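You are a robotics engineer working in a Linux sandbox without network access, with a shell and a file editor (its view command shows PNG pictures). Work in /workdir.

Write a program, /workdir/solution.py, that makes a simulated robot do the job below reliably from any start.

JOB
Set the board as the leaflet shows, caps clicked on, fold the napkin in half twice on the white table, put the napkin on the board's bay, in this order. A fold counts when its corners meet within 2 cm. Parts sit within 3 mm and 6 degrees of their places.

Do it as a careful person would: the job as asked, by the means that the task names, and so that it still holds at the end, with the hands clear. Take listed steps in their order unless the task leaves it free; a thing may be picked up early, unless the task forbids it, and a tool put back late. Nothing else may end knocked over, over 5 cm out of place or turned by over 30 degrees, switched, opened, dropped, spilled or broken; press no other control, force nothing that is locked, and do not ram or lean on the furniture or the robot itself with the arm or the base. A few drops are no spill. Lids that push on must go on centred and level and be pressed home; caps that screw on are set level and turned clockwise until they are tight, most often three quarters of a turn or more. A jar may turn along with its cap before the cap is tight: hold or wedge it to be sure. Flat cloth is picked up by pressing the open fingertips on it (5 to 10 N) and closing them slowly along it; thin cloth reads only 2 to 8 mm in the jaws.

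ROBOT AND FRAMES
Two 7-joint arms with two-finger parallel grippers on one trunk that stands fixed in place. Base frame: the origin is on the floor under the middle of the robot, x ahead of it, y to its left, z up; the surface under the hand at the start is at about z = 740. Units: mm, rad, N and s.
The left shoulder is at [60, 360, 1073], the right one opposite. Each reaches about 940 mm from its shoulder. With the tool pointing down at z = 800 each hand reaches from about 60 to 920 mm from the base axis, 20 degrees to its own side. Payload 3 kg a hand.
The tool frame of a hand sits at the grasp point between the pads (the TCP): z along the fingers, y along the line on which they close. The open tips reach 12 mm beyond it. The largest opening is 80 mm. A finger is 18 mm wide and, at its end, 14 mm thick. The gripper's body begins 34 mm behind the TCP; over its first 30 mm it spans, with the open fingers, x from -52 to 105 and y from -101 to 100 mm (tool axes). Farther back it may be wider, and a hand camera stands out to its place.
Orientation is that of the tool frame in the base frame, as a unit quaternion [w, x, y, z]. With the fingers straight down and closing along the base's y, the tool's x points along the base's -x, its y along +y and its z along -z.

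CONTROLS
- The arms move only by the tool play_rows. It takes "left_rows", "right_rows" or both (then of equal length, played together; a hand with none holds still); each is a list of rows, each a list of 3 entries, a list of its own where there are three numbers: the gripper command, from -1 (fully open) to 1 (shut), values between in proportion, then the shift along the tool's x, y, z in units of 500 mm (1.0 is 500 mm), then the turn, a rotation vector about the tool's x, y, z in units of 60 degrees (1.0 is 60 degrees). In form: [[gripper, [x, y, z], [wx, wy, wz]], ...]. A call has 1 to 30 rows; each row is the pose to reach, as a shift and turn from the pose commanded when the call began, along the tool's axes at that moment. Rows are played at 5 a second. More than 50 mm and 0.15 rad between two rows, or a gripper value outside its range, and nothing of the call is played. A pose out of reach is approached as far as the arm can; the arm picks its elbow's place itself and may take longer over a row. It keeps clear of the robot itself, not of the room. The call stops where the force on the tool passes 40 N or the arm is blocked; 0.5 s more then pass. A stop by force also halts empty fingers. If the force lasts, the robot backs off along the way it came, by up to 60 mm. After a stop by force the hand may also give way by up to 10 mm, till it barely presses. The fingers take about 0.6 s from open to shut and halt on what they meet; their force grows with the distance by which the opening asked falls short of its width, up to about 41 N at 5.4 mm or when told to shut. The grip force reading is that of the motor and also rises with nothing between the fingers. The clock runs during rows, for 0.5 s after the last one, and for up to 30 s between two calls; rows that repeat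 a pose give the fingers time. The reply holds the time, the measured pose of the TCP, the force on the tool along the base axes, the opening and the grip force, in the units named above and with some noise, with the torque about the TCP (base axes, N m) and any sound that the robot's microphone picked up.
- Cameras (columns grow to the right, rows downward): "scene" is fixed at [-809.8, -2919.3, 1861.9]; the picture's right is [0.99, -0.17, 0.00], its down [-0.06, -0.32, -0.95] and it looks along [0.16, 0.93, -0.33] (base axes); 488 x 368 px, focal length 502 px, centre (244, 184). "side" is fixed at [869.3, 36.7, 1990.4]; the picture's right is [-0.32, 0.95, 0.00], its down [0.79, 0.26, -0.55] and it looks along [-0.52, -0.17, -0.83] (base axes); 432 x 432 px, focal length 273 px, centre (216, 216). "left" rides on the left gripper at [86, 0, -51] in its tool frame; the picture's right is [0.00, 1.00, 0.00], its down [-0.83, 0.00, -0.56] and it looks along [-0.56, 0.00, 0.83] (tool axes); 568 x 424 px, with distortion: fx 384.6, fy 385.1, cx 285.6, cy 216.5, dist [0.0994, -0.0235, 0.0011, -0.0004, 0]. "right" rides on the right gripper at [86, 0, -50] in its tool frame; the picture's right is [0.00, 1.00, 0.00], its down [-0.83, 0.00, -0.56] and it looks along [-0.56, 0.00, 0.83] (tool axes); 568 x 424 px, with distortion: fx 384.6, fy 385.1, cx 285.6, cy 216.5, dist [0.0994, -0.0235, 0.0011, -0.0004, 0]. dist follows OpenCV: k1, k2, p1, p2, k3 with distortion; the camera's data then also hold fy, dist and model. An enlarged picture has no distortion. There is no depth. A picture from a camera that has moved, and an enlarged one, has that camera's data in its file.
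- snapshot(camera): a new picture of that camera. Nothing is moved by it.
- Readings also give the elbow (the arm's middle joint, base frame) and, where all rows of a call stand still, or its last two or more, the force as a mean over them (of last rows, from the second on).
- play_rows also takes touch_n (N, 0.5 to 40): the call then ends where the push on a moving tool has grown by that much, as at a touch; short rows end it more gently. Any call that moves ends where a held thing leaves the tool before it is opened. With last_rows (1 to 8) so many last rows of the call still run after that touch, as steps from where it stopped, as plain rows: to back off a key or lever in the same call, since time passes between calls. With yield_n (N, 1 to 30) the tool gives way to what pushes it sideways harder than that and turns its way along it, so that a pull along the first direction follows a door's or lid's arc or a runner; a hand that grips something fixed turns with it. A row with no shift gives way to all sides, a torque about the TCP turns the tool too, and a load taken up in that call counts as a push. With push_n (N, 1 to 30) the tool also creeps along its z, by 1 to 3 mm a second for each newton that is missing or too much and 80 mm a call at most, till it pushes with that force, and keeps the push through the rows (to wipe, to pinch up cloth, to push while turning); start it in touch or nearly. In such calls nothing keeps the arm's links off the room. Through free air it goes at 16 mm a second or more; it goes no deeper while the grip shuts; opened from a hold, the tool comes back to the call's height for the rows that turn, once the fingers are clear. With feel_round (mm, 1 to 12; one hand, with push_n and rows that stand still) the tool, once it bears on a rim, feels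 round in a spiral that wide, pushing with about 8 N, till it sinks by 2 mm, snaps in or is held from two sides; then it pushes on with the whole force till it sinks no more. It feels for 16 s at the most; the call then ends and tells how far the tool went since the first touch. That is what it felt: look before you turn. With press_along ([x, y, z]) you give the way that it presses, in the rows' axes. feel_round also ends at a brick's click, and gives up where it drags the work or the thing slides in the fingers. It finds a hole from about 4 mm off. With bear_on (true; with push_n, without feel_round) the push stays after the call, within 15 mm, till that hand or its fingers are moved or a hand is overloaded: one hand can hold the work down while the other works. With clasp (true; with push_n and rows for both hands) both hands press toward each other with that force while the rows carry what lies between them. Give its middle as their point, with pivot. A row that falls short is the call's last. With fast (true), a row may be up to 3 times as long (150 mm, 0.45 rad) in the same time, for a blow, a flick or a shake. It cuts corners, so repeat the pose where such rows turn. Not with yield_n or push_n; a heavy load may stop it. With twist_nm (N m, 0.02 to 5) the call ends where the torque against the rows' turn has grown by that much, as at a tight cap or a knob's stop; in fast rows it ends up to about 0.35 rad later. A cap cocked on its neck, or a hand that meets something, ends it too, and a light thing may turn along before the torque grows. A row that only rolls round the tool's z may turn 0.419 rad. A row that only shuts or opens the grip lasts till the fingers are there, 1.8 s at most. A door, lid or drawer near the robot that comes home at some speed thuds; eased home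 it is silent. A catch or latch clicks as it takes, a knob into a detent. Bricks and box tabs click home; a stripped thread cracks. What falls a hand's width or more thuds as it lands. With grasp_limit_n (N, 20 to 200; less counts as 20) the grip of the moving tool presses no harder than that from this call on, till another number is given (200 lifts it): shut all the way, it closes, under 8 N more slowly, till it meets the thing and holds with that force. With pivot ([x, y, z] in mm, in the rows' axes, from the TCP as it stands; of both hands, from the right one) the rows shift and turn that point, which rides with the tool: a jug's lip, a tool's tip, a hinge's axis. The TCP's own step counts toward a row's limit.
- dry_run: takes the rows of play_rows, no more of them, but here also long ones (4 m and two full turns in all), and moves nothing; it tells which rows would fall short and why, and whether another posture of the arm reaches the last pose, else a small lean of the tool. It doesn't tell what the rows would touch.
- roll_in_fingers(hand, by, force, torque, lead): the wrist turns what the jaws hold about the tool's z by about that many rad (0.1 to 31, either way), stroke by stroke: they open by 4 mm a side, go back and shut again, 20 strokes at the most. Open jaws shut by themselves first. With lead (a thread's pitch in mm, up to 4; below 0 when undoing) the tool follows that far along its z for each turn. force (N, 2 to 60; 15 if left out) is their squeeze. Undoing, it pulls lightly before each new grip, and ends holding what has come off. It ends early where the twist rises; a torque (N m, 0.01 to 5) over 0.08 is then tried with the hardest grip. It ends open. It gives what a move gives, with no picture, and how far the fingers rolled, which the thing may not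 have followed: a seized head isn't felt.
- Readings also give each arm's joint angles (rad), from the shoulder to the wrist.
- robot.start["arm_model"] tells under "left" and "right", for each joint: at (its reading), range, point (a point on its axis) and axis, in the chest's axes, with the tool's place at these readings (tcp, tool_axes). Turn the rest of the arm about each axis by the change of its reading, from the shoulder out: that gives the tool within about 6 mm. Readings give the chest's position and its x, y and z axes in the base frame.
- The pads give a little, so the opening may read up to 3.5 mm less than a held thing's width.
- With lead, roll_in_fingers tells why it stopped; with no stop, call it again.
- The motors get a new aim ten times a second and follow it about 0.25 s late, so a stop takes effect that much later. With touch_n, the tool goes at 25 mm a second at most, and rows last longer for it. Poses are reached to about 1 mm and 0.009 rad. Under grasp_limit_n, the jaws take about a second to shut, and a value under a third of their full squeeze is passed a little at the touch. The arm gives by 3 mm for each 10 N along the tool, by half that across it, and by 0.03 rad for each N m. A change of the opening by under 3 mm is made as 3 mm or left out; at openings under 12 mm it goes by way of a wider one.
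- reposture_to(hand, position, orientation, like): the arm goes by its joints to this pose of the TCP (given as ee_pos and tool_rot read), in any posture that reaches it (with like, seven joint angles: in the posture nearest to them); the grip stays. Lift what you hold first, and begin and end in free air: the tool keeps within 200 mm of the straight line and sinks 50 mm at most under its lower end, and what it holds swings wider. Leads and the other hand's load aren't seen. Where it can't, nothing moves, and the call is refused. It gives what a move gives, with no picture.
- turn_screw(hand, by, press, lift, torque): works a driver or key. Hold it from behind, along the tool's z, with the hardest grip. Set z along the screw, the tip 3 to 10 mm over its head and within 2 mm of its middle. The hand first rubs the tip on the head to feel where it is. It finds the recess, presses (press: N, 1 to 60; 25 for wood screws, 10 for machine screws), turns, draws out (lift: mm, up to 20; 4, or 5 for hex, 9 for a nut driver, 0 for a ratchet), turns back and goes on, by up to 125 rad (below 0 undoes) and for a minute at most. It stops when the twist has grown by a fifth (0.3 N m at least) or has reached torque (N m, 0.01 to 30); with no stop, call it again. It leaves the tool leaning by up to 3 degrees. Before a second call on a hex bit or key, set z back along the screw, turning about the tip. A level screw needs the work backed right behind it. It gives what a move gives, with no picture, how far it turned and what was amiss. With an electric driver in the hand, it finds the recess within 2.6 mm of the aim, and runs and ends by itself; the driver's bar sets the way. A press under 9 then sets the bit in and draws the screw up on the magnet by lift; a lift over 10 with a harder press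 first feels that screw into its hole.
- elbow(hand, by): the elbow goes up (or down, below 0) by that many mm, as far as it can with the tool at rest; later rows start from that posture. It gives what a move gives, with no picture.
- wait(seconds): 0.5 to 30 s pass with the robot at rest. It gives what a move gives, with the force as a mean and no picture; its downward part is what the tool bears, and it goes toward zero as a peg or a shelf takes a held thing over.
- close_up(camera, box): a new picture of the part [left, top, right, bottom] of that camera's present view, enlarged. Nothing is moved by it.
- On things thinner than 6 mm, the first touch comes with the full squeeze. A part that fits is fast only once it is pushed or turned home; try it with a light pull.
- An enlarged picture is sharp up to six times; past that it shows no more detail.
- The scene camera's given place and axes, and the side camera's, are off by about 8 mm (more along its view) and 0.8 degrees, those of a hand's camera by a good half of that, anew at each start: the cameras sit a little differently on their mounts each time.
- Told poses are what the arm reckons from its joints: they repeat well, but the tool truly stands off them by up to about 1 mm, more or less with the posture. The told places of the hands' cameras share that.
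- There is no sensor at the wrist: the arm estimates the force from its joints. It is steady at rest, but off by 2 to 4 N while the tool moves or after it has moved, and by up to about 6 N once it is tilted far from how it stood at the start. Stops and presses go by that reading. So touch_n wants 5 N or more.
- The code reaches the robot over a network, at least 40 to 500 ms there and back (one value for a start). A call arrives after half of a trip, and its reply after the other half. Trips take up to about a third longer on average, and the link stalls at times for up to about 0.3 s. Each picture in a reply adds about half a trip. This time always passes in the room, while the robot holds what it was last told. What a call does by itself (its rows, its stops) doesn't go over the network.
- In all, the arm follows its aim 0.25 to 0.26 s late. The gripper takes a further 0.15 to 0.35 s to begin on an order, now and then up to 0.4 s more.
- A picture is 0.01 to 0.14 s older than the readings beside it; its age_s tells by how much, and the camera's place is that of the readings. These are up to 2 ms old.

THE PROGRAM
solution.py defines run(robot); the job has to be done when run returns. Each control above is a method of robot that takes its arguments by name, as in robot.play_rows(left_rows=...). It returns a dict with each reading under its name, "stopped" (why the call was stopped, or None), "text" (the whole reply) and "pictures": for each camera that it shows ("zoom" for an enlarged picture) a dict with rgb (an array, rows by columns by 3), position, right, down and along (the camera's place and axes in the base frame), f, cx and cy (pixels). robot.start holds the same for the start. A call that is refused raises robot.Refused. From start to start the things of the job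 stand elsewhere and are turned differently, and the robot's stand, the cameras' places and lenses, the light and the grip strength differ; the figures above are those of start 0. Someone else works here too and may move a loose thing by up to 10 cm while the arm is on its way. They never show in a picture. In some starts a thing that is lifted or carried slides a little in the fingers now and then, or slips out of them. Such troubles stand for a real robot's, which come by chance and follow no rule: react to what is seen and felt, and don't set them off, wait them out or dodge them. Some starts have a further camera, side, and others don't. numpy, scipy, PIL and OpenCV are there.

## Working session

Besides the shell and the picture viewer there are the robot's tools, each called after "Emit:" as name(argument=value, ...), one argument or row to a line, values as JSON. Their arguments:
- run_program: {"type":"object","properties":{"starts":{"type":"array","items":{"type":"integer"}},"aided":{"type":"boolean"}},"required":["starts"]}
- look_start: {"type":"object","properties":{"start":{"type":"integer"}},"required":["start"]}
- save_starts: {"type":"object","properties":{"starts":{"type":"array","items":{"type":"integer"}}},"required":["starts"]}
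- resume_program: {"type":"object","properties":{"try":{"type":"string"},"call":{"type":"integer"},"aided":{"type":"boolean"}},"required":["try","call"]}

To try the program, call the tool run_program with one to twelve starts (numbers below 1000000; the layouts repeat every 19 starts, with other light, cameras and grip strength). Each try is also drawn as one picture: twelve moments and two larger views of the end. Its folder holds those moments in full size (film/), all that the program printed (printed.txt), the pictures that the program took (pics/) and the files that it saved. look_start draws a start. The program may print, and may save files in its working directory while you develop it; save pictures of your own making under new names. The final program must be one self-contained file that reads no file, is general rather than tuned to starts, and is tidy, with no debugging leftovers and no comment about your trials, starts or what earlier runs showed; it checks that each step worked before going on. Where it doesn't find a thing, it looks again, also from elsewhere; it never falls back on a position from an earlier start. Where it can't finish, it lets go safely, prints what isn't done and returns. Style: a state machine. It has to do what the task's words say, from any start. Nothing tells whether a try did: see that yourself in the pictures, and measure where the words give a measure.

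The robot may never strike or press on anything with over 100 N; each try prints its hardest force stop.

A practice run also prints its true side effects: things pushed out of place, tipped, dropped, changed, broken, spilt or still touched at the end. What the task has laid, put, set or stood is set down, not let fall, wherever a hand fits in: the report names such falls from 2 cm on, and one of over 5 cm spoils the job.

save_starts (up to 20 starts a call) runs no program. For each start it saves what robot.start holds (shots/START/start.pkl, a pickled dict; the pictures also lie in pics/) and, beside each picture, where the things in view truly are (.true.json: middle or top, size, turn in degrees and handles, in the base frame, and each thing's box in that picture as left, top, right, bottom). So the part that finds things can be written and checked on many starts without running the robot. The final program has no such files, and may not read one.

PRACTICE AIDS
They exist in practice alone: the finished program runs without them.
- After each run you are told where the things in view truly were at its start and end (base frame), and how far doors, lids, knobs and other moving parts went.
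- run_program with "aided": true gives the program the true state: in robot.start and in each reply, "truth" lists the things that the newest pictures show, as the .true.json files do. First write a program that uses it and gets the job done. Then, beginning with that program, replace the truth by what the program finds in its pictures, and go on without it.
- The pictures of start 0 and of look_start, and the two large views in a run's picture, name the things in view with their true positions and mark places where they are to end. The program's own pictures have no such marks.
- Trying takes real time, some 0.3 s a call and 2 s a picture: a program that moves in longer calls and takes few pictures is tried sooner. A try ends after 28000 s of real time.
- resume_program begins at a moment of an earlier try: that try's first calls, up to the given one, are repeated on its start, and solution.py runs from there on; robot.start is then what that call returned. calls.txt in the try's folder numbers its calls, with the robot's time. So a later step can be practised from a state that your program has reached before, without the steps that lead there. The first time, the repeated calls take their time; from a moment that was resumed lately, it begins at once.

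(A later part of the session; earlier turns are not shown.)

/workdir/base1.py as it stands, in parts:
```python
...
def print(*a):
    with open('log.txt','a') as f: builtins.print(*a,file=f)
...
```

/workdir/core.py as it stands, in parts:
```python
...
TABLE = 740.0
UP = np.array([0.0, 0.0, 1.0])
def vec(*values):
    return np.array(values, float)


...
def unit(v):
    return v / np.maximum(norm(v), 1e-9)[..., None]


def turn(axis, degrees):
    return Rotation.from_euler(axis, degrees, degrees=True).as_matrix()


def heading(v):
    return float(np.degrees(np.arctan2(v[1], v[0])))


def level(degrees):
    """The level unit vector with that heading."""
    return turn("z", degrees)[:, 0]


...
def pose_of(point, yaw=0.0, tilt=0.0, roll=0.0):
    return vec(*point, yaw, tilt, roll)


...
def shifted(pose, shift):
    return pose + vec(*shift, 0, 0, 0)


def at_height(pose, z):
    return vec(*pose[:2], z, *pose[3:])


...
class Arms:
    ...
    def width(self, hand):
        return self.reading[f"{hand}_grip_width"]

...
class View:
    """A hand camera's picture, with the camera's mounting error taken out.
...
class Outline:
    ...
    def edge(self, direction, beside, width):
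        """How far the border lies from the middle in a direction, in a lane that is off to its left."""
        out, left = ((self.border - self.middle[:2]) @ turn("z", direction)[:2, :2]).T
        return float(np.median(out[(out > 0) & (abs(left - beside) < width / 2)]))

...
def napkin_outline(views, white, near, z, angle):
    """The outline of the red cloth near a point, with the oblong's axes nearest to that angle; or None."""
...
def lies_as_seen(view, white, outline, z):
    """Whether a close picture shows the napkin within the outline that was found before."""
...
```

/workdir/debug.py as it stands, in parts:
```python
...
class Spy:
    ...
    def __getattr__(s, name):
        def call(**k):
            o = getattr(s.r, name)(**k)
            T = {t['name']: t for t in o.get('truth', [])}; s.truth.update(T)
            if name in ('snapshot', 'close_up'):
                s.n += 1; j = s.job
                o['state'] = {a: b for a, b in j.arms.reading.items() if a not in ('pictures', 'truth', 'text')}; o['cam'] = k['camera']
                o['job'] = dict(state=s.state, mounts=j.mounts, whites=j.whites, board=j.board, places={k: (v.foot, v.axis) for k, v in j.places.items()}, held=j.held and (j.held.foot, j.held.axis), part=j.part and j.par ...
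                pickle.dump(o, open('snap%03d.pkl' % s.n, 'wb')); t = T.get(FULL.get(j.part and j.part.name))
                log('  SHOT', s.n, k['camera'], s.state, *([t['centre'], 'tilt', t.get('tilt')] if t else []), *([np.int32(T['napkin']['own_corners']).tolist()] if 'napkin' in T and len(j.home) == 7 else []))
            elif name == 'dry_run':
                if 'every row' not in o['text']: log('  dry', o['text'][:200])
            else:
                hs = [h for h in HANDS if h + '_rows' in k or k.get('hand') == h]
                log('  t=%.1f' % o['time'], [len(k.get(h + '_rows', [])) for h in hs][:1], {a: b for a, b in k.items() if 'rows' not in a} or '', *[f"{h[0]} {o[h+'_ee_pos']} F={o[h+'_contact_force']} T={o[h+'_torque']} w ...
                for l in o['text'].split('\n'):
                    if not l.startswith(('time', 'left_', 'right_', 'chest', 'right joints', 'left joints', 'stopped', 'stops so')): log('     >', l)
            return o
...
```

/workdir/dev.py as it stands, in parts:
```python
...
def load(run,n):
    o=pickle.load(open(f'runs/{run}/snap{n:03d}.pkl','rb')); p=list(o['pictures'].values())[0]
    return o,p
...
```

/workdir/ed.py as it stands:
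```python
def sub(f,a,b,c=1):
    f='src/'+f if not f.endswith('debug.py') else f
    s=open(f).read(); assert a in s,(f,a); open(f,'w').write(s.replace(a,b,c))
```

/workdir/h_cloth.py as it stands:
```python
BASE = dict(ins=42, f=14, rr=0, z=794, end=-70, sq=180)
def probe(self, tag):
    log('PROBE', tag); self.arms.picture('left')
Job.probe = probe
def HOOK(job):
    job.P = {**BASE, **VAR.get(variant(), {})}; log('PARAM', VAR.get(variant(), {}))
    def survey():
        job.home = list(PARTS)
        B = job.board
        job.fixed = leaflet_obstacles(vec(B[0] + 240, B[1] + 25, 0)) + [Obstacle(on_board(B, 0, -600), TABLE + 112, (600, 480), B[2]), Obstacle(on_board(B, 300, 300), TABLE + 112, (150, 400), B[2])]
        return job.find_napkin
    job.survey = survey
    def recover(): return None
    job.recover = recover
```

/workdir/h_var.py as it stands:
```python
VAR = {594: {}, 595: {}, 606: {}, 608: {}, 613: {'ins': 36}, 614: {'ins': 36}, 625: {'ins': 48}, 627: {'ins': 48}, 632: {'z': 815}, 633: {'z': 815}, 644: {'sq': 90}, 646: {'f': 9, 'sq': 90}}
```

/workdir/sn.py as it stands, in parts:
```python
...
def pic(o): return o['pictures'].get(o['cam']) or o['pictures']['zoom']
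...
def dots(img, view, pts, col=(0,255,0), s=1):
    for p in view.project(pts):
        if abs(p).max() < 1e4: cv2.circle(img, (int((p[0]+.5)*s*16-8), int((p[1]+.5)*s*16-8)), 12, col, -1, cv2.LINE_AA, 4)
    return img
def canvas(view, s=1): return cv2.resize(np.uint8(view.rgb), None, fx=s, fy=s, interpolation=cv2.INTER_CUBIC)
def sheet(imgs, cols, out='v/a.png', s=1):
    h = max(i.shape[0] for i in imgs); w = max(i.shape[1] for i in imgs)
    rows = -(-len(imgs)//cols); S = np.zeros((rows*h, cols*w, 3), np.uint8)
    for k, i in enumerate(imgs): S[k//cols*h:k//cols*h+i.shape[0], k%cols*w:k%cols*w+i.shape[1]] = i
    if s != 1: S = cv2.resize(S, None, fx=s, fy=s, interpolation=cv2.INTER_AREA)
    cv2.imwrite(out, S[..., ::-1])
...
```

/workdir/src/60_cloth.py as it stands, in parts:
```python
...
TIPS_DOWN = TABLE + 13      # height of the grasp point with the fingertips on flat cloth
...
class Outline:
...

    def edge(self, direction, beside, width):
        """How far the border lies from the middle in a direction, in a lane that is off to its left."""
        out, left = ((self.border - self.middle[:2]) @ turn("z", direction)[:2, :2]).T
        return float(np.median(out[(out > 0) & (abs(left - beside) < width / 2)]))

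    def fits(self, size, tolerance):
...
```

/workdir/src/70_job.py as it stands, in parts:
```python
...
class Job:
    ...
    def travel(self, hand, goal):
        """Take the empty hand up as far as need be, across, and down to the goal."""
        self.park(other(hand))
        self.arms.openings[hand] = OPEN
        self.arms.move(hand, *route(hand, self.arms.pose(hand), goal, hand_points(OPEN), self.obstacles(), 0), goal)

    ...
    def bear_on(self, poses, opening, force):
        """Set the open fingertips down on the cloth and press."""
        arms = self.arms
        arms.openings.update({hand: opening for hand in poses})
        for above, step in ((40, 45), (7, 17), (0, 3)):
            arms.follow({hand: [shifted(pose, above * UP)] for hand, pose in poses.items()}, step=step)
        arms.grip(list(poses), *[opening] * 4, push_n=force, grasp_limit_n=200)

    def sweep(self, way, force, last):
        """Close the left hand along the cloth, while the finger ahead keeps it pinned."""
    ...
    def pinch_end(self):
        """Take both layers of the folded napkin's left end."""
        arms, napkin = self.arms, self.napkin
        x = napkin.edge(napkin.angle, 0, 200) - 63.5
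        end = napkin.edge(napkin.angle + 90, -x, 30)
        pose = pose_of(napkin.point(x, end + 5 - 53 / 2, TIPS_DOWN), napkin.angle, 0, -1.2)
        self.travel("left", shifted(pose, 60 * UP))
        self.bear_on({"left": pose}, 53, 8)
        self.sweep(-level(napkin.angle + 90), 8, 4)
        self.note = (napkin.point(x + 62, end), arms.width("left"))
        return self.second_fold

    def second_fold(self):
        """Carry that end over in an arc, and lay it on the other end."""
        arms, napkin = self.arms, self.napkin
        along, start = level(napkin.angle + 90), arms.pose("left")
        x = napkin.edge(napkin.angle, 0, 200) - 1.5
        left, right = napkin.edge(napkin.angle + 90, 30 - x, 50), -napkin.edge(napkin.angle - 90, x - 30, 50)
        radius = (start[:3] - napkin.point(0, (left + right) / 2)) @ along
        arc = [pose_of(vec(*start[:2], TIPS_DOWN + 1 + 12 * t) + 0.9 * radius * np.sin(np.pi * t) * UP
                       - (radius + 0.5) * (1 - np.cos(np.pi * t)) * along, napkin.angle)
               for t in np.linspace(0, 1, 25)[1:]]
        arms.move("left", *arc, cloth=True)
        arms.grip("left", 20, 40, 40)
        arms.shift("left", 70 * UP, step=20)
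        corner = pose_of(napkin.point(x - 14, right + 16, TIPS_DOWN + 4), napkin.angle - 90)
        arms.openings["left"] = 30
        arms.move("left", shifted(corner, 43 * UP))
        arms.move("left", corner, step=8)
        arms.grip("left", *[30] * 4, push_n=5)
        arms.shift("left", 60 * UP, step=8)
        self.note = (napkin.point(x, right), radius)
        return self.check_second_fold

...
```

```bash
cd /workdir && cat > t5.py <<'E'
from sn import *
import time
ims=[]
for run in ['028_start475','028_start499','027_start418']:
  for n,ang in ((1,0),(2,0),(3,135 if '418' in run else 0),(6,135 if '418' in run else 0)):
    o=pickle.load(open(f'runs/{run}/snap{n:03d}.pkl','rb')); v=View(pic(o),np.zeros(7))
    t=[t for t in o['truth'] if t['name']=='napkin'][0]
    white=np.percentile(v.rgb.reshape(-1,3),85,axis=0)
    t0=time.time(); ol=napkin_outline([v],white,vec(*t['centre']),t['own_corners'][1][2]+3,ang)
    print(run,n,ol.middle,round(ol.angle,1),ol.size,round(ol.area/ol.size.prod(),2),ol.whole,[round(ol.edge(ol.angle+a,0,40),1) for a in (0,90,180,270)],'%.2f'%(time.time()-t0))
    t0=time.time(); print(lies_as_seen(v,white,ol,744),'%.2f'%(time.time()-t0))
    im=canvas(v); dots(im,v,np.c_[ol.border[::6],np.full(len(ol.border[::6]),t['own_corners'][1][2]+3)]); dots(im,v,np.array(t['own_corners']),(0,0,255)); ims.append(im)
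sheet(ims,4,s=0.6)
E
python t5.py
```

```text
028_start475 1 [453.5 124.  740. ] -0.5 [132.1 264. ] 0.88 True [65.4, 127.1, 59.5, 124.0] 0.08
True 0.07
028_start475 2 [455.   59.4 740. ] -0.5 [138.1 131. ] 0.85 True [57.2, 62.1, 62.1, 60.4] 0.04
True 0.06
028_start475 3 [456.8  83.7 740. ] -3.2 [134.6 131.9] 0.88 True [62.2, 60.8, 63.5, 62.8] 0.04
True 0.06
028_start475 6 [ 466.4 -148.7  740. ] -0.6 [135.2 123.4] 0.83 True [64.5, 56.6, 61.2, 59.7] 0.04
True 0.06
028_start499 1 [503.5 126.5 740. ] 0.0 [132. 262.] 0.89 True [65.5, 126.5, 59.5, 123.5] 0.04
True 0.07
028_start499 2 [505.5  62.  740. ] -3.4 [133.7 135. ] 0.86 True [58.2, 64.1, 63.4, 60.4] 0.04
True 0.06
028_start499 3 [504.8  84.2 740. ] -4.7 [136.3 132.1] 0.88 True [63.0, 61.7, 65.6, 62.4] 0.03
True 0.06
028_start499 6 [ 518.  -138.3  740. ] -17.2 [132.2 127.9] 0.81 True [60.7, 52.8, 62.5, 62.4] 0.04
True 0.06
027_start418 1 [448.5 128.5 740. ] 0.0 [132. 266.] 0.89 True [65.5, 128.5, 59.5, 124.5] 0.04
True 0.07
027_start418 2 [450.1  63.9 740. ] -3.7 [135.4 137. ] 0.85 True [58.0, 64.3, 63.0, 61.0] 0.03
True 0.06
027_start418 3 [451.   64.6 740. ] 132.1 [138.9 132.3] 0.87 True [62.9, 62.7, 62.6, 61.5] 0.04
True 0.06
027_start418 6 [ 449.5 -155.   740. ] 135.0 [137.5 129. ] 0.84 True [61.2, 61.2, 63.3, 59.8] 0.04
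True 0.06
```

View /workdir/v/a.png

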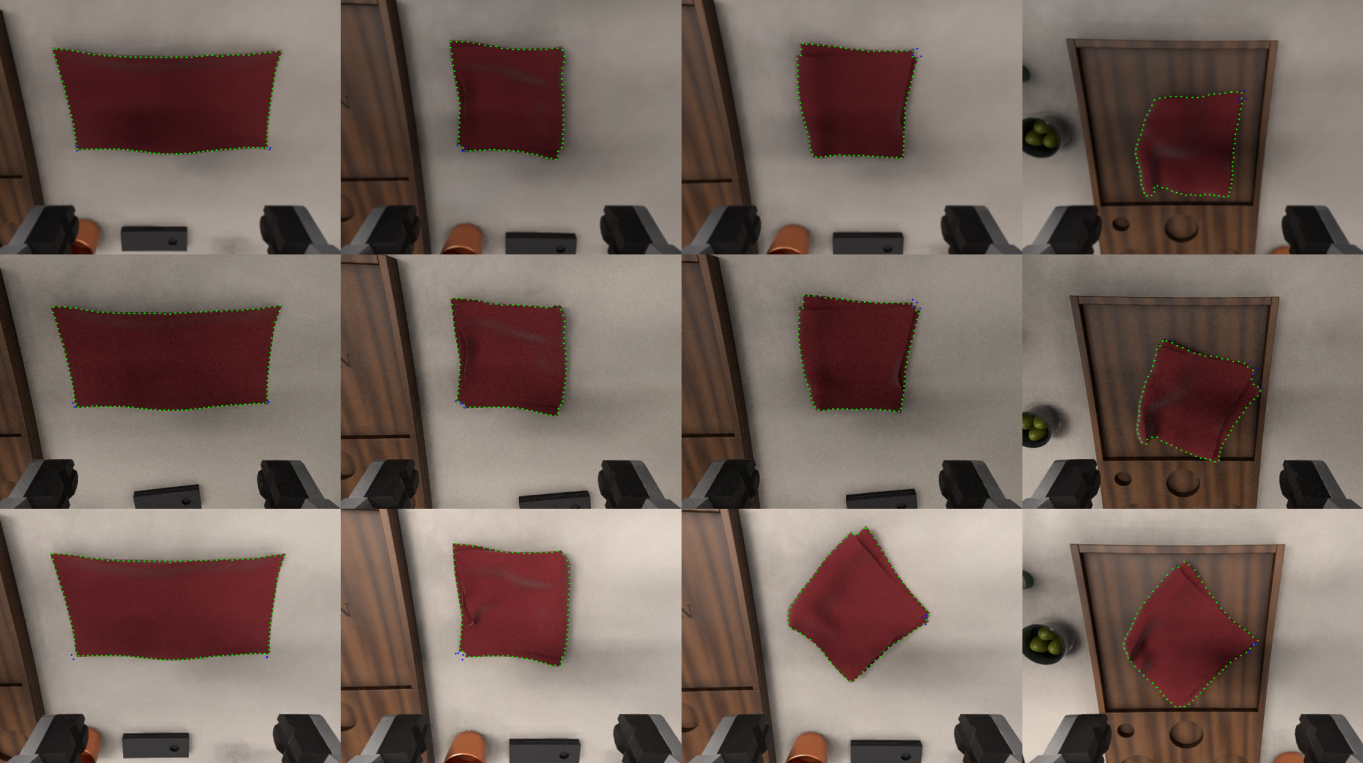

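```bash
cd /workdir && python - <<'E'
from ed import sub
sub('60_cloth.py','''    def edge(self, direction, beside, width):
        """How far the border lies from the middle in a direction, in a lane that is off to its left."""
        out, left = ((self.border - self.middle[:2]) @ turn("z", direction)[:2, :2]).T
        return float(np.median(out[(out > 0) & (abs(left - beside) < width / 2)]))
''','''    def corner(self, direction):
        """The corner that points in a direction, counted from the oblong's x axis."""
        outward = level(self.angle + direction)
        depth = self.border @ outward[:2]
        return vec(*self.border[depth > depth.max() - 1].mean(0), TABLE) + 1.5 * outward
''')
sub('70_job.py','''        x = napkin.edge(napkin.angle, 0, 200) - 63.5
        end = napkin.edge(napkin.angle + 90, -x, 30)
        pose = pose_of(napkin.point(x, end + 5 - 53 / 2, TIPS_DOWN), napkin.angle, 0, -1.2)
        self.travel("left", shifted(pose, 60 * UP))
        self.bear_on({"left": pose}, 53, 8)
        self.sweep(-level(napkin.angle + 90), 8, 4)
        self.note = (napkin.point(x + 62, end), arms.width("left"))
''','''        left, right = napkin.corner(45), napkin.corner(-45)
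        along = unit(left - right)
        point = left + 63 * np.cross(UP, along) + (5 - 53 / 2) * along
        pose = at_height(pose_of(point, heading(along) - 90, 0, -1.2), TIPS_DOWN)
        self.travel("left", shifted(pose, 60 * UP))
        self.bear_on({"left": pose}, 53, 8)
        self.sweep(-along, 8, 4)
        self.note = (left[:2], right[:2], arms.width("left"))
''')
sub('70_job.py','''        along, start = level(napkin.angle + 90), arms.pose("left")
        x = napkin.edge(napkin.angle, 0, 200) - 1.5
        left, right = napkin.edge(napkin.angle + 90, 30 - x, 50), -napkin.edge(napkin.angle - 90, x - 30, 50)
        radius = (start[:3] - napkin.point(0, (left + right) / 2)) @ along
        arc = [pose_of(vec(*start[:2], TIPS_DOWN + 1 + 12 * t) + 0.9 * radius * np.sin(np.pi * t) * UP
                       - (radius + 0.5) * (1 - np.cos(np.pi * t)) * along, napkin.angle)
''','''        left, right = napkin.corner(45), napkin.corner(-45)
        along, start = unit(left - right), arms.pose("left")
        radius = (start[:3] - (left + right) / 2) @ along
        arc = [pose_of(vec(*start[:2], TIPS_DOWN + 1 + 12 * t) + 0.9 * radius * np.sin(np.pi * t) * UP
                       - (radius + 0.5) * (1 - np.cos(np.pi * t)) * along, heading(along) - 90)
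''')
sub('70_job.py','''pose_of(napkin.point(x - 14, right + 16, TIPS_DOWN + 4), napkin.angle - 90)''','''at_height(pose_of(right + 16 * along + 15 * np.cross(UP, along), heading(along) - 180), TIPS_DOWN + 4)''')
sub('70_job.py','''        self.note = (napkin.point(x, right), radius)
''','')
E
./build.sh h_cloth.py h_var.py
```

```text
(no output)
```

Emit:
run_program(
  starts=[594,595,606,608,613,614,625,627,632,633,644,646],
  aided=true,
)

```text
start 594: the program ran to its end; ended at 224 s after 116 calls; force stops 0; side effects: none; picture: runs/036_start594/film.png
truly, at the start (base frame, mm): small martini glass middle [817.0, 171.0, 796.0], turned 115.0 degrees; copper cup middle [769.0, -1.0, 761.0], turned -139.0 degrees; olive dish middle [547.0, -333.0, 753.0], turned -118.0 degrees; vermouth atomiser middle [438.0, -355.0, 778.0], turned -178.0 degrees; small carafe middle [777.0, -99.0, 784.0], turned 155.0 degrees; carafe stopper middle [727.0, 289.0, 752.0], turned 71.0 degrees; atomiser cap middle [782.0, 162.0, 752.0], turned 30.0 degrees; napkin middle [517.0, 113.0, 740.0], its own corners [[362.0, 224.0, 741.0], [402.0, -32.0, 742.0], [662.0, 5.0, 741.0], [622.0, 262.0, 741.0]], 100% lying open; white table top [725.0, 410.0, 740.0], turned 90.0 degrees; board's bay top [500.0, -160.0, 753.0], turned -90.0 degrees; martini board middle [565.0, -160.0, 751.0], turned -90.0 degrees; plum bitters bottle middle [657.0, -495.0, 792.0], turned 12.0 degrees; lemon bitters bottle middle [575.0, -495.0, 792.0], turned 12.0 degrees; small holder middle [717.0, 124.0, 746.0], turned -83.0 degrees; orange bitters bottle middle [740.0, -495.0, 792.0], turned 0.0 degrees; leaflet middle [937.0, -104.0, 873.0], turned -94.0 degrees
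truly, at the end (base frame, mm): small martini glass middle [817.0, 171.0, 796.0], turned 115.0 degrees; copper cup middle [769.0, -1.0, 761.0], turned -139.0 degrees; olive dish middle [547.0, -333.0, 753.0], turned -118.0 degrees; vermouth atomiser middle [438.0, -355.0, 778.0], turned -178.0 degrees; small carafe middle [777.0, -99.0, 784.0], turned 155.0 degrees; napkin middle [503.0, -169.0, 758.0], its own corners [[441.0, -86.0, 754.0], [507.0, -84.0, 754.0], [534.0, -100.0, 754.0], [493.0, -83.0, 754.0]], 31% lying open; white table top [725.0, 410.0, 740.0], turned 90.0 degrees; board's bay top [500.0, -166.0, 753.0], turned -89.0 degrees; martini board middle [565.0, -165.0, 751.0], turned -89.0 degrees; red dust cap middle [462.0, -570.0, 757.0], turned 90.0 degrees; yellow dust cap middle [462.0, -620.0, 757.0], turned 90.0 degrees; blue dust cap middle [462.0, -520.0, 757.0], turned 90.0 degrees; green dasher middle [514.0, -570.0, 772.0], turned 90.0 degrees; purple dasher middle [514.0, -620.0, 772.0], turned 90.0 degrees; orange dasher middle [514.0, -520.0, 772.0], turned 90.0 degrees; purple dust cap middle [462.0, -670.0, 757.0], turned 90.0 degrees

start 595: the program ran to its end; ended at 236 s after 116 calls; force stops 0; side effects: none; picture: runs/036_start595/film.png
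truly, at the start (base frame, mm): small martini glass middle [814.0, 234.0, 796.0], turned 113.0 degrees; copper cup middle [731.0, -46.0, 761.0], turned 79.0 degrees; olive dish middle [473.0, -387.0, 753.0], turned 62.0 degrees; vermouth atomiser middle [561.0, -405.0, 778.0], turned 94.0 degrees; small carafe middle [714.0, -374.0, 784.0], turned -126.0 degrees; carafe stopper middle [737.0, 184.0, 752.0], turned 158.0 degrees; atomiser cap middle [798.0, 13.0, 752.0], turned -44.0 degrees; napkin middle [521.0, 96.0, 740.0], its own corners [[396.0, 239.0, 741.0], [377.0, -20.0, 742.0], [639.0, -42.0, 741.0], [658.0, 217.0, 741.0]], 100% lying open; white table top [725.0, 360.0, 740.0], turned 90.0 degrees; board's bay top [500.0, -210.0, 753.0], turned -90.0 degrees; martini board middle [565.0, -210.0, 751.0], turned -90.0 degrees; lemon bitters bottle middle [575.0, -545.0, 792.0], turned 12.0 degrees; plum bitters bottle middle [657.0, -545.0, 792.0], turned 12.0 degrees; small holder middle [710.0, 54.0, 746.0], turned -90.0 degrees; orange bitters bottle middle [740.0, -545.0, 792.0], turned 0.0 degrees; green t-shirt middle [554.0, 551.0, 753.0], its own corners (two of the hem, then the upper outer ends) [[748.0, 326.0, 742.0], [749.0, 747.0, 741.0], [429.0, 805.0, 752.0], [444.0, 318.0, 776.0]], the middle of its top edge [417.0, 562.0, 743.0], 45% lying open
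truly, at the end (base frame, mm): small martini glass middle [814.0, 234.0, 796.0], turned 113.0 degrees; copper cup middle [731.0, -46.0, 761.0], turned 79.0 degrees; olive dish middle [473.0, -387.0, 753.0], turned 62.0 degrees; vermouth atomiser middle [561.0, -405.0, 778.0], turned 94.0 degrees; small carafe middle [714.0, -374.0, 784.0], turned -126.0 degrees; napkin middle [494.0, -219.0, 758.0], its own corners [[472.0, -132.0, 758.0], [456.0, -140.0, 754.0], [475.0, -141.0, 754.0], [479.0, -134.0, 755.0]], 27% lying open; white table top [725.0, 360.0, 740.0], turned 90.0 degrees; board's bay top [500.0, -215.0, 753.0], turned -89.0 degrees; martini board middle [565.0, -214.0, 751.0], turned -89.0 degrees; blue dust cap middle [462.0, -570.0, 757.0], turned 90.0 degrees; red dust cap middle [462.0, -620.0, 757.0], turned 90.0 degrees; orange dasher middle [514.0, -570.0, 772.0], turned 90.0 degrees; green dasher middle [514.0, -620.0, 772.0], turned 90.0 degrees; yellow dust cap middle [462.0, -670.0, 757.0], turned 90.0 degrees; purple dasher middle [514.0, -670.0, 772.0], turned 90.0 degrees; lemon bitters bottle middle [575.0, -545.0, 792.0], turned 12.0 degrees

start 606: the program ran to its end; ended at 257 s after 116 calls; force stops 0; side effects: none; picture: runs/036_start606/film.png
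truly, at the start (base frame, mm): small martini glass middle [758.0, 90.0, 796.0], turned 47.0 degrees; copper cup middle [646.0, 294.0, 761.0], turned 114.0 degrees; olive dish middle [359.0, -368.0, 753.0], turned 112.0 degrees; vermouth atomiser middle [708.0, -418.0, 778.0], turned 26.0 degrees; small carafe middle [433.0, -362.0, 784.0], turned 0.0 degrees; carafe stopper middle [641.0, 171.0, 752.0], turned 93.0 degrees; atomiser cap middle [642.0, 218.0, 752.0], turned 118.0 degrees; napkin middle [461.0, 66.0, 740.0], its own corners [[313.0, 186.0, 741.0], [340.0, -73.0, 742.0], [601.0, -49.0, 741.0], [575.0, 209.0, 741.0]], 100% lying open; white table top [675.0, 360.0, 740.0], turned 90.0 degrees; board's bay top [450.0, -210.0, 753.0], turned -90.0 degrees; martini board middle [515.0, -210.0, 751.0], turned -90.0 degrees; small holder middle [660.0, 54.0, 746.0], turned -90.0 degrees; lemon bitters bottle middle [525.0, -545.0, 792.0], turned 12.0 degrees; plum bitters bottle middle [607.0, -545.0, 792.0], turned 12.0 degrees; orange bitters bottle middle [690.0, -545.0, 792.0], turned 0.0 degrees
truly, at the end (base frame, mm): small martini glass middle [758.0, 90.0, 796.0], turned 47.0 degrees; copper cup middle [646.0, 294.0, 761.0], turned 114.0 degrees; olive dish middle [359.0, -368.0, 753.0], turned 112.0 degrees; vermouth atomiser middle [708.0, -418.0, 778.0], turned 26.0 degrees; small carafe middle [433.0, -361.0, 784.0], turned -1.0 degrees; napkin middle [448.0, -219.0, 757.0], its own corners [[388.0, -140.0, 754.0], [443.0, -144.0, 754.0], [438.0, -141.0, 755.0], [417.0, -132.0, 754.0]], 29% lying open; board's bay top [450.0, -216.0, 753.0], turned -89.0 degrees; martini board middle [515.0, -215.0, 751.0], turned -89.0 degrees; orange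 dasher middle [464.0, -570.0, 772.0], turned 90.0 degrees; green dasher middle [464.0, -620.0, 772.0], turned 90.0 degrees; lemon bitters bottle middle [525.0, -545.0, 792.0], turned 12.0 degrees; blue dust cap middle [412.0, -570.0, 757.0], turned 90.0 degrees; red dust cap middle [412.0, -620.0, 757.0], turned 90.0 degrees; purple dasher middle [464.0, -670.0, 772.0], turned 90.0 degrees; yellow dust cap middle [412.0, -670.0, 757.0], turned 90.0 degrees; red dasher middle [464.0, -720.0, 772.0], turned 90.0 degrees

start 608: the program ran to its end; ended at 202 s after 80 calls; force stops 0; side effects: none; picture: runs/036_start608/film.png
truly, at the start (base frame, mm): small martini glass middle [675.0, 222.0, 796.0], turned 63.0 degrees; copper cup middle [652.0, -3.0, 761.0], turned 176.0 degrees; olive dish middle [451.0, -311.0, 753.0], turned 174.0 degrees; vermouth atomiser middle [384.0, -330.0, 778.0], turned -99.0 degrees; small carafe middle [777.0, -339.0, 784.0], turned -33.0 degrees; carafe stopper middle [765.0, 179.0, 752.0], turned 30.0 degrees; atomiser cap middle [721.0, -190.0, 752.0], turned -12.0 degrees; napkin middle [478.0, 105.0, 740.0], its own corners [[345.0, 241.0, 741.0], [341.0, -19.0, 742.0], [604.0, -26.0, 741.0], [608.0, 234.0, 741.0]], 100% lying open; white table top [675.0, 410.0, 740.0], turned 90.0 degrees; board's bay top [450.0, -160.0, 753.0], turned -90.0 degrees; plum bitters bottle middle [607.0, -495.0, 792.0], turned 12.0 degrees; martini board middle [515.0, -160.0, 751.0], turned -90.0 degrees; orange bitters bottle middle [690.0, -495.0, 792.0], turned 0.0 degrees; lemon bitters bottle middle [525.0, -495.0, 792.0], turned 12.0 degrees; small holder middle [660.0, 104.0, 746.0], turned -90.0 degrees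; leaflet middle [927.0, -136.0, 873.0], turned -91.0 degrees
truly, at the end (base frame, mm): small martini glass middle [675.0, 222.0, 796.0], turned 63.0 degrees; copper cup middle [652.0, -3.0, 761.0], turned 176.0 degrees; olive dish middle [451.0, -311.0, 753.0], turned 174.0 degrees; vermouth atomiser middle [384.0, -330.0, 778.0], turned -99.0 degrees; small carafe middle [777.0, -339.0, 784.0], turned -33.0 degrees; napkin middle [451.0, 79.0, 747.0], its own corners [[529.0, 137.0, 741.0], [509.0, 3.0, 741.0], [500.0, -4.0, 742.0], [486.0, 0.0, 743.0]], 32% lying open; white table top [675.0, 410.0, 740.0], turned 90.0 degrees; board's bay top [450.0, -160.0, 753.0], turned -90.0 degrees; small holder middle [660.0, 104.0, 746.0], turned -90.0 degrees; green dasher middle [464.0, -570.0, 772.0], turned 90.0 degrees; purple dasher middle [464.0, -620.0, 772.0], turned 90.0 degrees; red dust cap middle [412.0, -570.0, 757.0], turned 90.0 degrees; orange dasher middle [464.0, -520.0, 772.0], turned 90.0 degrees; martini board middle [515.0, -160.0, 751.0], turned -90.0 degrees; yellow dust cap middle [412.0, -620.0, 757.0], turned 90.0 degrees; blue dust cap middle [412.0, -520.0, 757.0], turned 90.0 degrees
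check_second_fold: the second fold is not true

start 613: the program ran to its end; ended at 254 s after 116 calls; force stops 0; side effects: none; picture: runs/036_start613/film.png
truly, at the start (base frame, mm): small martini glass middle [817.0, 171.0, 796.0], turned 115.0 degrees; copper cup middle [769.0, -1.0, 761.0], turned -139.0 degrees; olive dish middle [547.0, -333.0, 753.0], turned -118.0 degrees; vermouth atomiser middle [438.0, -355.0, 778.0], turned -178.0 degrees; small carafe middle [777.0, -99.0, 784.0], turned 155.0 degrees; carafe stopper middle [727.0, 289.0, 752.0], turned 71.0 degrees; atomiser cap middle [782.0, 162.0, 752.0], turned 30.0 degrees; napkin middle [517.0, 113.0, 740.0], its own corners [[362.0, 224.0, 741.0], [402.0, -32.0, 742.0], [662.0, 5.0, 741.0], [622.0, 262.0, 741.0]], 100% lying open; white table top [725.0, 410.0, 740.0], turned 90.0 degrees; board's bay top [500.0, -160.0, 753.0], turned -90.0 degrees; martini board middle [565.0, -160.0, 751.0], turned -90.0 degrees; lemon bitters bottle middle [575.0, -495.0, 792.0], turned 12.0 degrees; plum bitters bottle middle [657.0, -495.0, 792.0], turned 12.0 degrees; small holder middle [717.0, 124.0, 746.0], turned -83.0 degrees; orange bitters bottle middle [740.0, -495.0, 792.0], turned 0.0 degrees; purple dasher middle [514.0, -620.0, 772.0], turned 90.0 degrees
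truly, at the end (base frame, mm): small martini glass middle [817.0, 171.0, 796.0], turned 115.0 degrees; copper cup middle [769.0, -1.0, 761.0], turned -139.0 degrees; olive dish middle [547.0, -333.0, 753.0], turned -118.0 degrees; vermouth atomiser middle [438.0, -355.0, 778.0], turned -178.0 degrees; small carafe middle [777.0, -99.0, 784.0], turned 155.0 degrees; napkin middle [505.0, -169.0, 757.0], its own corners [[461.0, -86.0, 761.0], [512.0, -78.0, 754.0], [539.0, -90.0, 754.0], [490.0, -90.0, 754.0]], 31% lying open; white table top [725.0, 410.0, 740.0], turned 90.0 degrees; board's bay top [500.0, -166.0, 753.0], turned -89.0 degrees; martini board middle [565.0, -166.0, 751.0], turned -89.0 degrees; red dust cap middle [462.0, -570.0, 757.0], turned 90.0 degrees; yellow dust cap middle [462.0, -620.0, 757.0], turned 90.0 degrees; green dasher middle [514.0, -570.0, 772.0], turned 90.0 degrees; blue dust cap middle [462.0, -520.0, 757.0], turned 90.0 degrees; purple dasher middle [514.0, -620.0, 772.0], turned 90.0 degrees; orange dasher middle [514.0, -520.0, 772.0], turned 90.0 degrees; purple dust cap middle [462.0, -670.0, 757.0], turned 90.0 degrees

start 614: the program ran to its end; ended at 128 s after 63 calls; force stops 0; side effects: none; picture: runs/036_start614/film.png
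truly, at the start (base frame, mm): small martini glass middle [814.0, 234.0, 796.0], turned 113.0 degrees; copper cup middle [731.0, -46.0, 761.0], turned 79.0 degrees; olive dish middle [473.0, -387.0, 753.0], turned 62.0 degrees; vermouth atomiser middle [561.0, -405.0, 778.0], turned 94.0 degrees; small carafe middle [714.0, -374.0, 784.0], turned -126.0 degrees; carafe stopper middle [737.0, 184.0, 752.0], turned 158.0 degrees; atomiser cap middle [798.0, 13.0, 752.0], turned -44.0 degrees; napkin middle [521.0, 96.0, 740.0], its own corners [[396.0, 239.0, 741.0], [377.0, -20.0, 742.0], [639.0, -42.0, 741.0], [658.0, 217.0, 741.0]], 100% lying open; white table top [725.0, 360.0, 740.0], turned 90.0 degrees; board's bay top [500.0, -210.0, 753.0], turned -90.0 degrees; martini board middle [565.0, -210.0, 751.0], turned -90.0 degrees; small holder middle [710.0, 54.0, 746.0], turned -90.0 degrees; lemon bitters bottle middle [575.0, -545.0, 792.0], turned 12.0 degrees; plum bitters bottle middle [657.0, -545.0, 792.0], turned 12.0 degrees
truly, at the end (base frame, mm): small martini glass middle [814.0, 234.0, 796.0], turned 113.0 degrees; copper cup middle [731.0, -46.0, 761.0], turned 79.0 degrees; olive dish middle [473.0, -387.0, 753.0], turned 62.0 degrees; vermouth atomiser middle [561.0, -405.0, 778.0], turned 94.0 degrees; small carafe middle [714.0, -374.0, 784.0], turned -126.0 degrees; carafe stopper middle [737.0, 184.0, 752.0], turned 158.0 degrees; napkin middle [503.0, 83.0, 742.0], its own corners [[565.0, 225.0, 741.0], [557.0, -30.0, 740.0], [548.0, -52.0, 748.0], [562.0, 207.0, 742.0]], 55% lying open; white table top [725.0, 360.0, 740.0], turned 90.0 degrees; board's bay top [500.0, -210.0, 753.0], turned -90.0 degrees; blue dust cap middle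 [462.0, -570.0, 757.0], turned 90.0 degrees; red dust cap middle [462.0, -620.0, 757.0], turned 90.0 degrees; orange dasher middle [514.0, -570.0, 772.0], turned 90.0 degrees; green dasher middle [514.0, -620.0, 772.0], turned 90.0 degrees; yellow dust cap middle [462.0, -670.0, 757.0], turned 90.0 degrees; small holder middle [710.0, 54.0, 746.0], turned -90.0 degrees; lemon bitters bottle middle [575.0, -545.0, 792.0], turned 12.0 degrees
check_first_fold: the first fold is not true

start 625: the program ran to its end; ended at 237 s after 117 calls; force stops 0; side effects: none; picture: runs/036_start625/film.png
truly, at the start (base frame, mm): small martini glass middle [758.0, 90.0, 796.0], turned 47.0 degrees; copper cup middle [646.0, 294.0, 761.0], turned 114.0 degrees; olive dish middle [359.0, -368.0, 753.0], turned 112.0 degrees; vermouth atomiser middle [708.0, -418.0, 778.0], turned 26.0 degrees; small carafe middle [433.0, -362.0, 784.0], turned 0.0 degrees; carafe stopper middle [641.0, 171.0, 752.0], turned 93.0 degrees; atomiser cap middle [642.0, 218.0, 752.0], turned 118.0 degrees; napkin middle [461.0, 66.0, 740.0], its own corners [[313.0, 186.0, 741.0], [340.0, -73.0, 742.0], [601.0, -49.0, 741.0], [575.0, 209.0, 741.0]], 100% lying open; white table top [675.0, 360.0, 740.0], turned 90.0 degrees; board's bay top [450.0, -210.0, 753.0], turned -90.0 degrees; martini board middle [515.0, -210.0, 751.0], turned -90.0 degrees; small holder middle [660.0, 54.0, 746.0], turned -90.0 degrees; lemon bitters bottle middle [525.0, -545.0, 792.0], turned 12.0 degrees; plum bitters bottle middle [607.0, -545.0, 792.0], turned 12.0 degrees; orange bitters bottle middle [690.0, -545.0, 792.0], turned 0.0 degrees
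truly, at the end (base frame, mm): small martini glass middle [758.0, 90.0, 796.0], turned 47.0 degrees; copper cup middle [646.0, 294.0, 761.0], turned 114.0 degrees; olive dish middle [359.0, -368.0, 753.0], turned 112.0 degrees; vermouth atomiser middle [708.0, -418.0, 778.0], turned 26.0 degrees; small carafe middle [433.0, -362.0, 784.0], turned 0.0 degrees; napkin middle [442.0, -228.0, 758.0], its own corners [[390.0, -146.0, 754.0], [428.0, -146.0, 754.0], [429.0, -147.0, 755.0], [420.0, -148.0, 754.0]], 28% lying open; white table top [675.0, 360.0, 740.0], turned 90.0 degrees; board's bay top [450.0, -216.0, 753.0], turned -89.0 degrees; martini board middle [515.0, -215.0, 751.0], turned -89.0 degrees; orange dasher middle [464.0, -570.0, 772.0], turned 90.0 degrees; green dasher middle [464.0, -620.0, 772.0], turned 90.0 degrees; lemon bitters bottle middle [525.0, -545.0, 792.0], turned 12.0 degrees; blue dust cap middle [412.0, -570.0, 757.0], turned 90.0 degrees; red dust cap middle [412.0, -620.0, 757.0], turned 90.0 degrees; purple dasher middle [464.0, -670.0, 772.0], turned 90.0 degrees; yellow dust cap middle [412.0, -670.0, 757.0], turned 90.0 degrees

start 627: the program ran to its end; ended at 261 s after 118 calls; force stops 0; side effects: none; picture: runs/036_start627/film.png
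truly, at the start (base frame, mm): small martini glass middle [675.0, 221.0, 796.0], turned 63.0 degrees; copper cup middle [652.0, -4.0, 761.0], turned 176.0 degrees; olive dish middle [451.0, -311.0, 753.0], turned 173.0 degrees; vermouth atomiser middle [384.0, -331.0, 778.0], turned -99.0 degrees; small carafe middle [777.0, -339.0, 784.0], turned -33.0 degrees; atomiser cap middle [721.0, -190.0, 752.0], turned -12.0 degrees; napkin middle [478.0, 105.0, 740.0], its own corners [[345.0, 241.0, 741.0], [341.0, -19.0, 742.0], [604.0, -26.0, 741.0], [608.0, 234.0, 741.0]], 100% lying open; white table top [675.0, 410.0, 740.0], turned 90.0 degrees; board's bay top [450.0, -160.0, 753.0], turned -90.0 degrees; green t-shirt middle [504.0, 601.0, 753.0], its own corners (two of the hem, then the upper outer ends) [[699.0, 376.0, 742.0], [699.0, 796.0, 741.0], [379.0, 855.0, 752.0], [394.0, 368.0, 776.0]], the middle of its top edge [367.0, 611.0, 743.0], 45% lying open; martini board middle [515.0, -160.0, 751.0], turned -90.0 degrees; lemon bitters bottle middle [525.0, -495.0, 792.0], turned 12.0 degrees; plum bitters bottle middle [607.0, -495.0, 792.0], turned 12.0 degrees; orange bitters bottle middle [690.0, -495.0, 792.0], turned 0.0 degrees
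truly, at the end (base frame, mm): small martini glass middle [675.0, 221.0, 796.0], turned 63.0 degrees; copper cup middle [652.0, -4.0, 761.0], turned 176.0 degrees; olive dish middle [451.0, -311.0, 753.0], turned 173.0 degrees; vermouth atomiser middle [384.0, -331.0, 778.0], turned -99.0 degrees; small carafe middle [777.0, -339.0, 784.0], turned -33.0 degrees; napkin middle [443.0, -179.0, 757.0], its own corners [[387.0, -103.0, 757.0], [426.0, -94.0, 754.0], [424.0, -100.0, 755.0], [425.0, -100.0, 756.0]], 28% lying open; white table top [675.0, 410.0, 740.0], turned 90.0 degrees; board's bay top [450.0, -165.0, 753.0], turned -89.0 degrees; martini board middle [515.0, -164.0, 751.0], turned -89.0 degrees; green dasher middle [464.0, -570.0, 772.0], turned 90.0 degrees; purple dasher middle [464.0, -620.0, 772.0], turned 90.0 degrees; red dust cap middle [412.0, -570.0, 757.0], turned 90.0 degrees; orange dasher middle [464.0, -520.0, 772.0], turned 90.0 degrees; yellow dust cap middle [412.0, -620.0, 757.0], turned 90.0 degrees; blue dust cap middle [412.0, -520.0, 757.0], turned 90.0 degrees; lemon bitters bottle middle [525.0, -495.0, 792.0], turned 12.0 degrees

start 632: the program ran to its end; ended at 234 s after 116 calls; force stops 0; side effects: none; picture: runs/036_start632/film.png
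truly, at the start (base frame, mm): small martini glass middle [817.0, 171.0, 796.0], turned 115.0 degrees; copper cup middle [769.0, -1.0, 761.0], turned -139.0 degrees; olive dish middle [547.0, -333.0, 753.0], turned -118.0 degrees; vermouth atomiser middle [438.0, -355.0, 778.0], turned -178.0 degrees; small carafe middle [777.0, -99.0, 784.0], turned 155.0 degrees; carafe stopper middle [727.0, 289.0, 752.0], turned 71.0 degrees; atomiser cap middle [782.0, 162.0, 752.0], turned 30.0 degrees; napkin middle [517.0, 113.0, 740.0], its own corners [[362.0, 224.0, 741.0], [402.0, -32.0, 742.0], [662.0, 5.0, 741.0], [622.0, 262.0, 741.0]], 100% lying open; white table top [725.0, 410.0, 740.0], turned 90.0 degrees; board's bay top [500.0, -160.0, 753.0], turned -90.0 degrees; small holder middle [717.0, 124.0, 746.0], turned -83.0 degrees; martini board middle [565.0, -160.0, 751.0], turned -90.0 degrees; lemon bitters bottle middle [575.0, -495.0, 792.0], turned 12.0 degrees; green t-shirt middle [554.0, 601.0, 753.0], its own corners (two of the hem, then the upper outer ends) [[748.0, 376.0, 742.0], [749.0, 797.0, 741.0], [429.0, 855.0, 752.0], [444.0, 368.0, 776.0]], the middle of its top edge [417.0, 612.0, 743.0], 45% lying open; plum bitters bottle middle [657.0, -495.0, 792.0], turned 12.0 degrees
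truly, at the end (base frame, mm): small martini glass middle [817.0, 171.0, 796.0], turned 115.0 degrees; copper cup middle [769.0, -1.0, 761.0], turned -139.0 degrees; olive dish middle [547.0, -333.0, 753.0], turned -118.0 degrees; vermouth atomiser middle [438.0, -355.0, 778.0], turned -178.0 degrees; small carafe middle [777.0, -99.0, 784.0], turned 155.0 degrees; napkin middle [499.0, -173.0, 757.0], its own corners [[440.0, -96.0, 754.0], [495.0, -90.0, 754.0], [494.0, -95.0, 755.0], [486.0, -88.0, 754.0]], 30% lying open; white table top [725.0, 410.0, 740.0], turned 90.0 degrees; board's bay top [500.0, -165.0, 753.0], turned -89.0 degrees; martini board middle [565.0, -164.0, 751.0], turned -89.0 degrees; red dust cap middle [462.0, -570.0, 757.0], turned 90.0 degrees; yellow dust cap middle [462.0, -620.0, 757.0], turned 90.0 degrees; blue dust cap middle [462.0, -520.0, 757.0], turned 90.0 degrees; green dasher middle [514.0, -570.0, 772.0], turned 90.0 degrees; purple dasher middle [514.0, -620.0, 772.0], turned 90.0 degrees; orange dasher middle [514.0, -520.0, 772.0], turned 90.0 degrees; purple dust cap middle [462.0, -670.0, 757.0], turned 90.0 degrees

start 633: the program ran to its end; ended at 129 s after 64 calls; force stops 0; side effects: none; picture: runs/036_start633/film.png
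truly, at the start (base frame, mm): small martini glass middle [814.0, 233.0, 796.0], turned 113.0 degrees; copper cup middle [731.0, -47.0, 761.0], turned 79.0 degrees; olive dish middle [473.0, -387.0, 753.0], turned 62.0 degrees; vermouth atomiser middle [561.0, -405.0, 778.0], turned 94.0 degrees; small carafe middle [713.0, -374.0, 784.0], turned -126.0 degrees; carafe stopper middle [737.0, 184.0, 752.0], turned 158.0 degrees; atomiser cap middle [798.0, 13.0, 752.0], turned -44.0 degrees; napkin middle [521.0, 95.0, 740.0], its own corners [[396.0, 239.0, 741.0], [377.0, -20.0, 742.0], [639.0, -42.0, 741.0], [658.0, 217.0, 741.0]], 100% lying open; white table top [725.0, 360.0, 740.0], turned 90.0 degrees; board's bay top [500.0, -210.0, 753.0], turned -90.0 degrees; small holder middle [710.0, 54.0, 746.0], turned -90.0 degrees; martini board middle [565.0, -210.0, 751.0], turned -90.0 degrees; lemon bitters bottle middle [575.0, -545.0, 792.0], turned 12.0 degrees; plum bitters bottle middle [657.0, -545.0, 792.0], turned 12.0 degrees; orange dasher middle [514.0, -570.0, 772.0], turned 90.0 degrees; orange bitters bottle middle [740.0, -545.0, 792.0], turned 0.0 degrees
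truly, at the end (base frame, mm): small martini glass middle [814.0, 233.0, 796.0], turned 113.0 degrees; copper cup middle [731.0, -47.0, 761.0], turned 79.0 degrees; olive dish middle [473.0, -387.0, 753.0], turned 62.0 degrees; vermouth atomiser middle [561.0, -405.0, 778.0], turned 94.0 degrees; small carafe middle [713.0, -374.0, 784.0], turned -126.0 degrees; napkin middle [523.0, 38.0, 748.0], its own corners [[415.0, 96.0, 741.0], [550.0, -82.0, 741.0], [545.0, -93.0, 741.0], [640.0, 133.0, 741.0]], 57% lying open; white table top [725.0, 360.0, 740.0], turned 90.0 degrees; board's bay top [500.0, -210.0, 753.0], turned -90.0 degrees; blue dust cap middle [462.0, -570.0, 757.0], turned 90.0 degrees; red dust cap middle [462.0, -620.0, 757.0], turned 90.0 degrees; orange dasher middle [514.0, -570.0, 772.0], turned 90.0 degrees; green dasher middle [514.0, -620.0, 772.0], turned 90.0 degrees; yellow dust cap middle [462.0, -670.0, 757.0], turned 90.0 degrees; small holder middle [710.0, 54.0, 746.0], turned -90.0 degrees; lemon bitters bottle middle [575.0, -545.0, 792.0], turned 12.0 degrees; purple dasher middle [514.0, -670.0, 772.0], turned 90.0 degrees
check_first_fold: the first fold is not true

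start 644: the program ran to its end; ended at 220 s after 117 calls; force stops 0; side effects: none; picture: runs/036_start644/film.png
truly, at the start (base frame, mm): small martini glass middle [758.0, 90.0, 796.0], turned 47.0 degrees; copper cup middle [646.0, 294.0, 761.0], turned 114.0 degrees; olive dish middle [359.0, -368.0, 753.0], turned 112.0 degrees; vermouth atomiser middle [708.0, -418.0, 778.0], turned 26.0 degrees; small carafe middle [433.0, -362.0, 784.0], turned 0.0 degrees; carafe stopper middle [641.0, 171.0, 752.0], turned 93.0 degrees; atomiser cap middle [642.0, 218.0, 752.0], turned 118.0 degrees; napkin middle [461.0, 66.0, 740.0], its own corners [[313.0, 186.0, 741.0], [340.0, -73.0, 742.0], [601.0, -49.0, 741.0], [575.0, 209.0, 741.0]], 100% lying open; board's bay top [450.0, -210.0, 753.0], turned -90.0 degrees; small holder middle [660.0, 54.0, 746.0], turned -90.0 degrees; martini board middle [515.0, -210.0, 751.0], turned -90.0 degrees; lemon bitters bottle middle [525.0, -545.0, 792.0], turned 12.0 degrees; plum bitters bottle middle [607.0, -545.0, 792.0], turned 12.0 degrees; orange bitters bottle middle [690.0, -545.0, 792.0], turned 0.0 degrees; leaflet middle [904.0, -194.0, 873.0], turned -91.0 degrees
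truly, at the end (base frame, mm): small martini glass middle [758.0, 90.0, 796.0], turned 47.0 degrees; copper cup middle [646.0, 294.0, 761.0], turned 114.0 degrees; olive dish middle [359.0, -368.0, 753.0], turned 112.0 degrees; vermouth atomiser middle [708.0, -418.0, 778.0], turned 26.0 degrees; small carafe middle [432.0, -359.0, 784.0], turned 3.0 degrees; napkin middle [447.0, -227.0, 759.0], its own corners [[481.0, -140.0, 759.0], [439.0, -157.0, 754.0], [452.0, -147.0, 754.0], [461.0, -146.0, 754.0]], 25% lying open; board's bay top [450.0, -218.0, 753.0], turned -89.0 degrees; martini board middle [515.0, -217.0, 751.0], turned -89.0 degrees; orange dasher middle [464.0, -570.0, 772.0], turned 90.0 degrees; green dasher middle [464.0, -620.0, 772.0], turned 90.0 degrees; blue dust cap middle [412.0, -570.0, 757.0], turned 90.0 degrees; lemon bitters bottle middle [525.0, -545.0, 792.0], turned 12.0 degrees; red dust cap middle [412.0, -620.0, 757.0], turned 90.0 degrees; purple dasher middle [464.0, -670.0, 772.0], turned 90.0 degrees; yellow dust cap middle [412.0, -670.0, 757.0], turned 90.0 degrees; red dasher middle [464.0, -720.0, 772.0], turned 90.0 degrees

start 646: the program ran to its end; ended at 227 s after 117 calls; force stops 0; side effects: none; picture: runs/036_start646/film.png
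truly, at the start (base frame, mm): small martini glass middle [675.0, 222.0, 796.0], turned 63.0 degrees; copper cup middle [652.0, -3.0, 761.0], turned 176.0 degrees; olive dish middle [451.0, -311.0, 753.0], turned 174.0 degrees; vermouth atomiser middle [384.0, -330.0, 778.0], turned -99.0 degrees; small carafe middle [777.0, -339.0, 784.0], turned -33.0 degrees; carafe stopper middle [765.0, 179.0, 752.0], turned 30.0 degrees; atomiser cap middle [721.0, -190.0, 752.0], turned -12.0 degrees; napkin middle [478.0, 105.0, 740.0], its own corners [[345.0, 241.0, 741.0], [341.0, -19.0, 742.0], [604.0, -26.0, 741.0], [608.0, 234.0, 741.0]], 100% lying open; white table top [675.0, 410.0, 740.0], turned 90.0 degrees; board's bay top [450.0, -160.0, 753.0], turned -90.0 degrees; small holder middle [660.0, 104.0, 746.0], turned -90.0 degrees; martini board middle [515.0, -160.0, 751.0], turned -90.0 degrees; lemon bitters bottle middle [525.0, -495.0, 792.0], turned 12.0 degrees; plum bitters bottle middle [607.0, -495.0, 792.0], turned 12.0 degrees; orange bitters bottle middle [690.0, -495.0, 792.0], turned 0.0 degrees; leaflet middle [927.0, -136.0, 873.0], turned -91.0 degrees
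truly, at the end (base frame, mm): small martini glass middle [675.0, 222.0, 796.0], turned 63.0 degrees; copper cup middle [652.0, -3.0, 761.0], turned 176.0 degrees; olive dish middle [451.0, -311.0, 753.0], turned 174.0 degrees; vermouth atomiser middle [384.0, -330.0, 778.0], turned -99.0 degrees; small carafe middle [777.0, -339.0, 784.0], turned -33.0 degrees; napkin middle [455.0, -170.0, 759.0], its own corners [[481.0, -84.0, 771.0], [459.0, -89.0, 754.0], [465.0, -91.0, 755.0], [487.0, -90.0, 754.0]], 26% lying open; white table top [675.0, 410.0, 740.0], turned 90.0 degrees; board's bay top [450.0, -160.0, 753.0], turned -90.0 degrees; martini board middle [515.0, -160.0, 751.0], turned -90.0 degrees; green dasher middle [464.0, -570.0, 772.0], turned 90.0 degrees; purple dasher middle [464.0, -620.0, 772.0], turned 90.0 degrees; red dust cap middle [412.0, -570.0, 757.0], turned 90.0 degrees; orange dasher middle [464.0, -520.0, 772.0], turned 90.0 degrees; yellow dust cap middle [412.0, -620.0, 757.0], turned 90.0 degrees; blue dust cap middle [412.0, -520.0, 757.0], turned 90.0 degrees; lemon bitters bottle middle [525.0, -495.0, 792.0], turned 12.0 degrees
```

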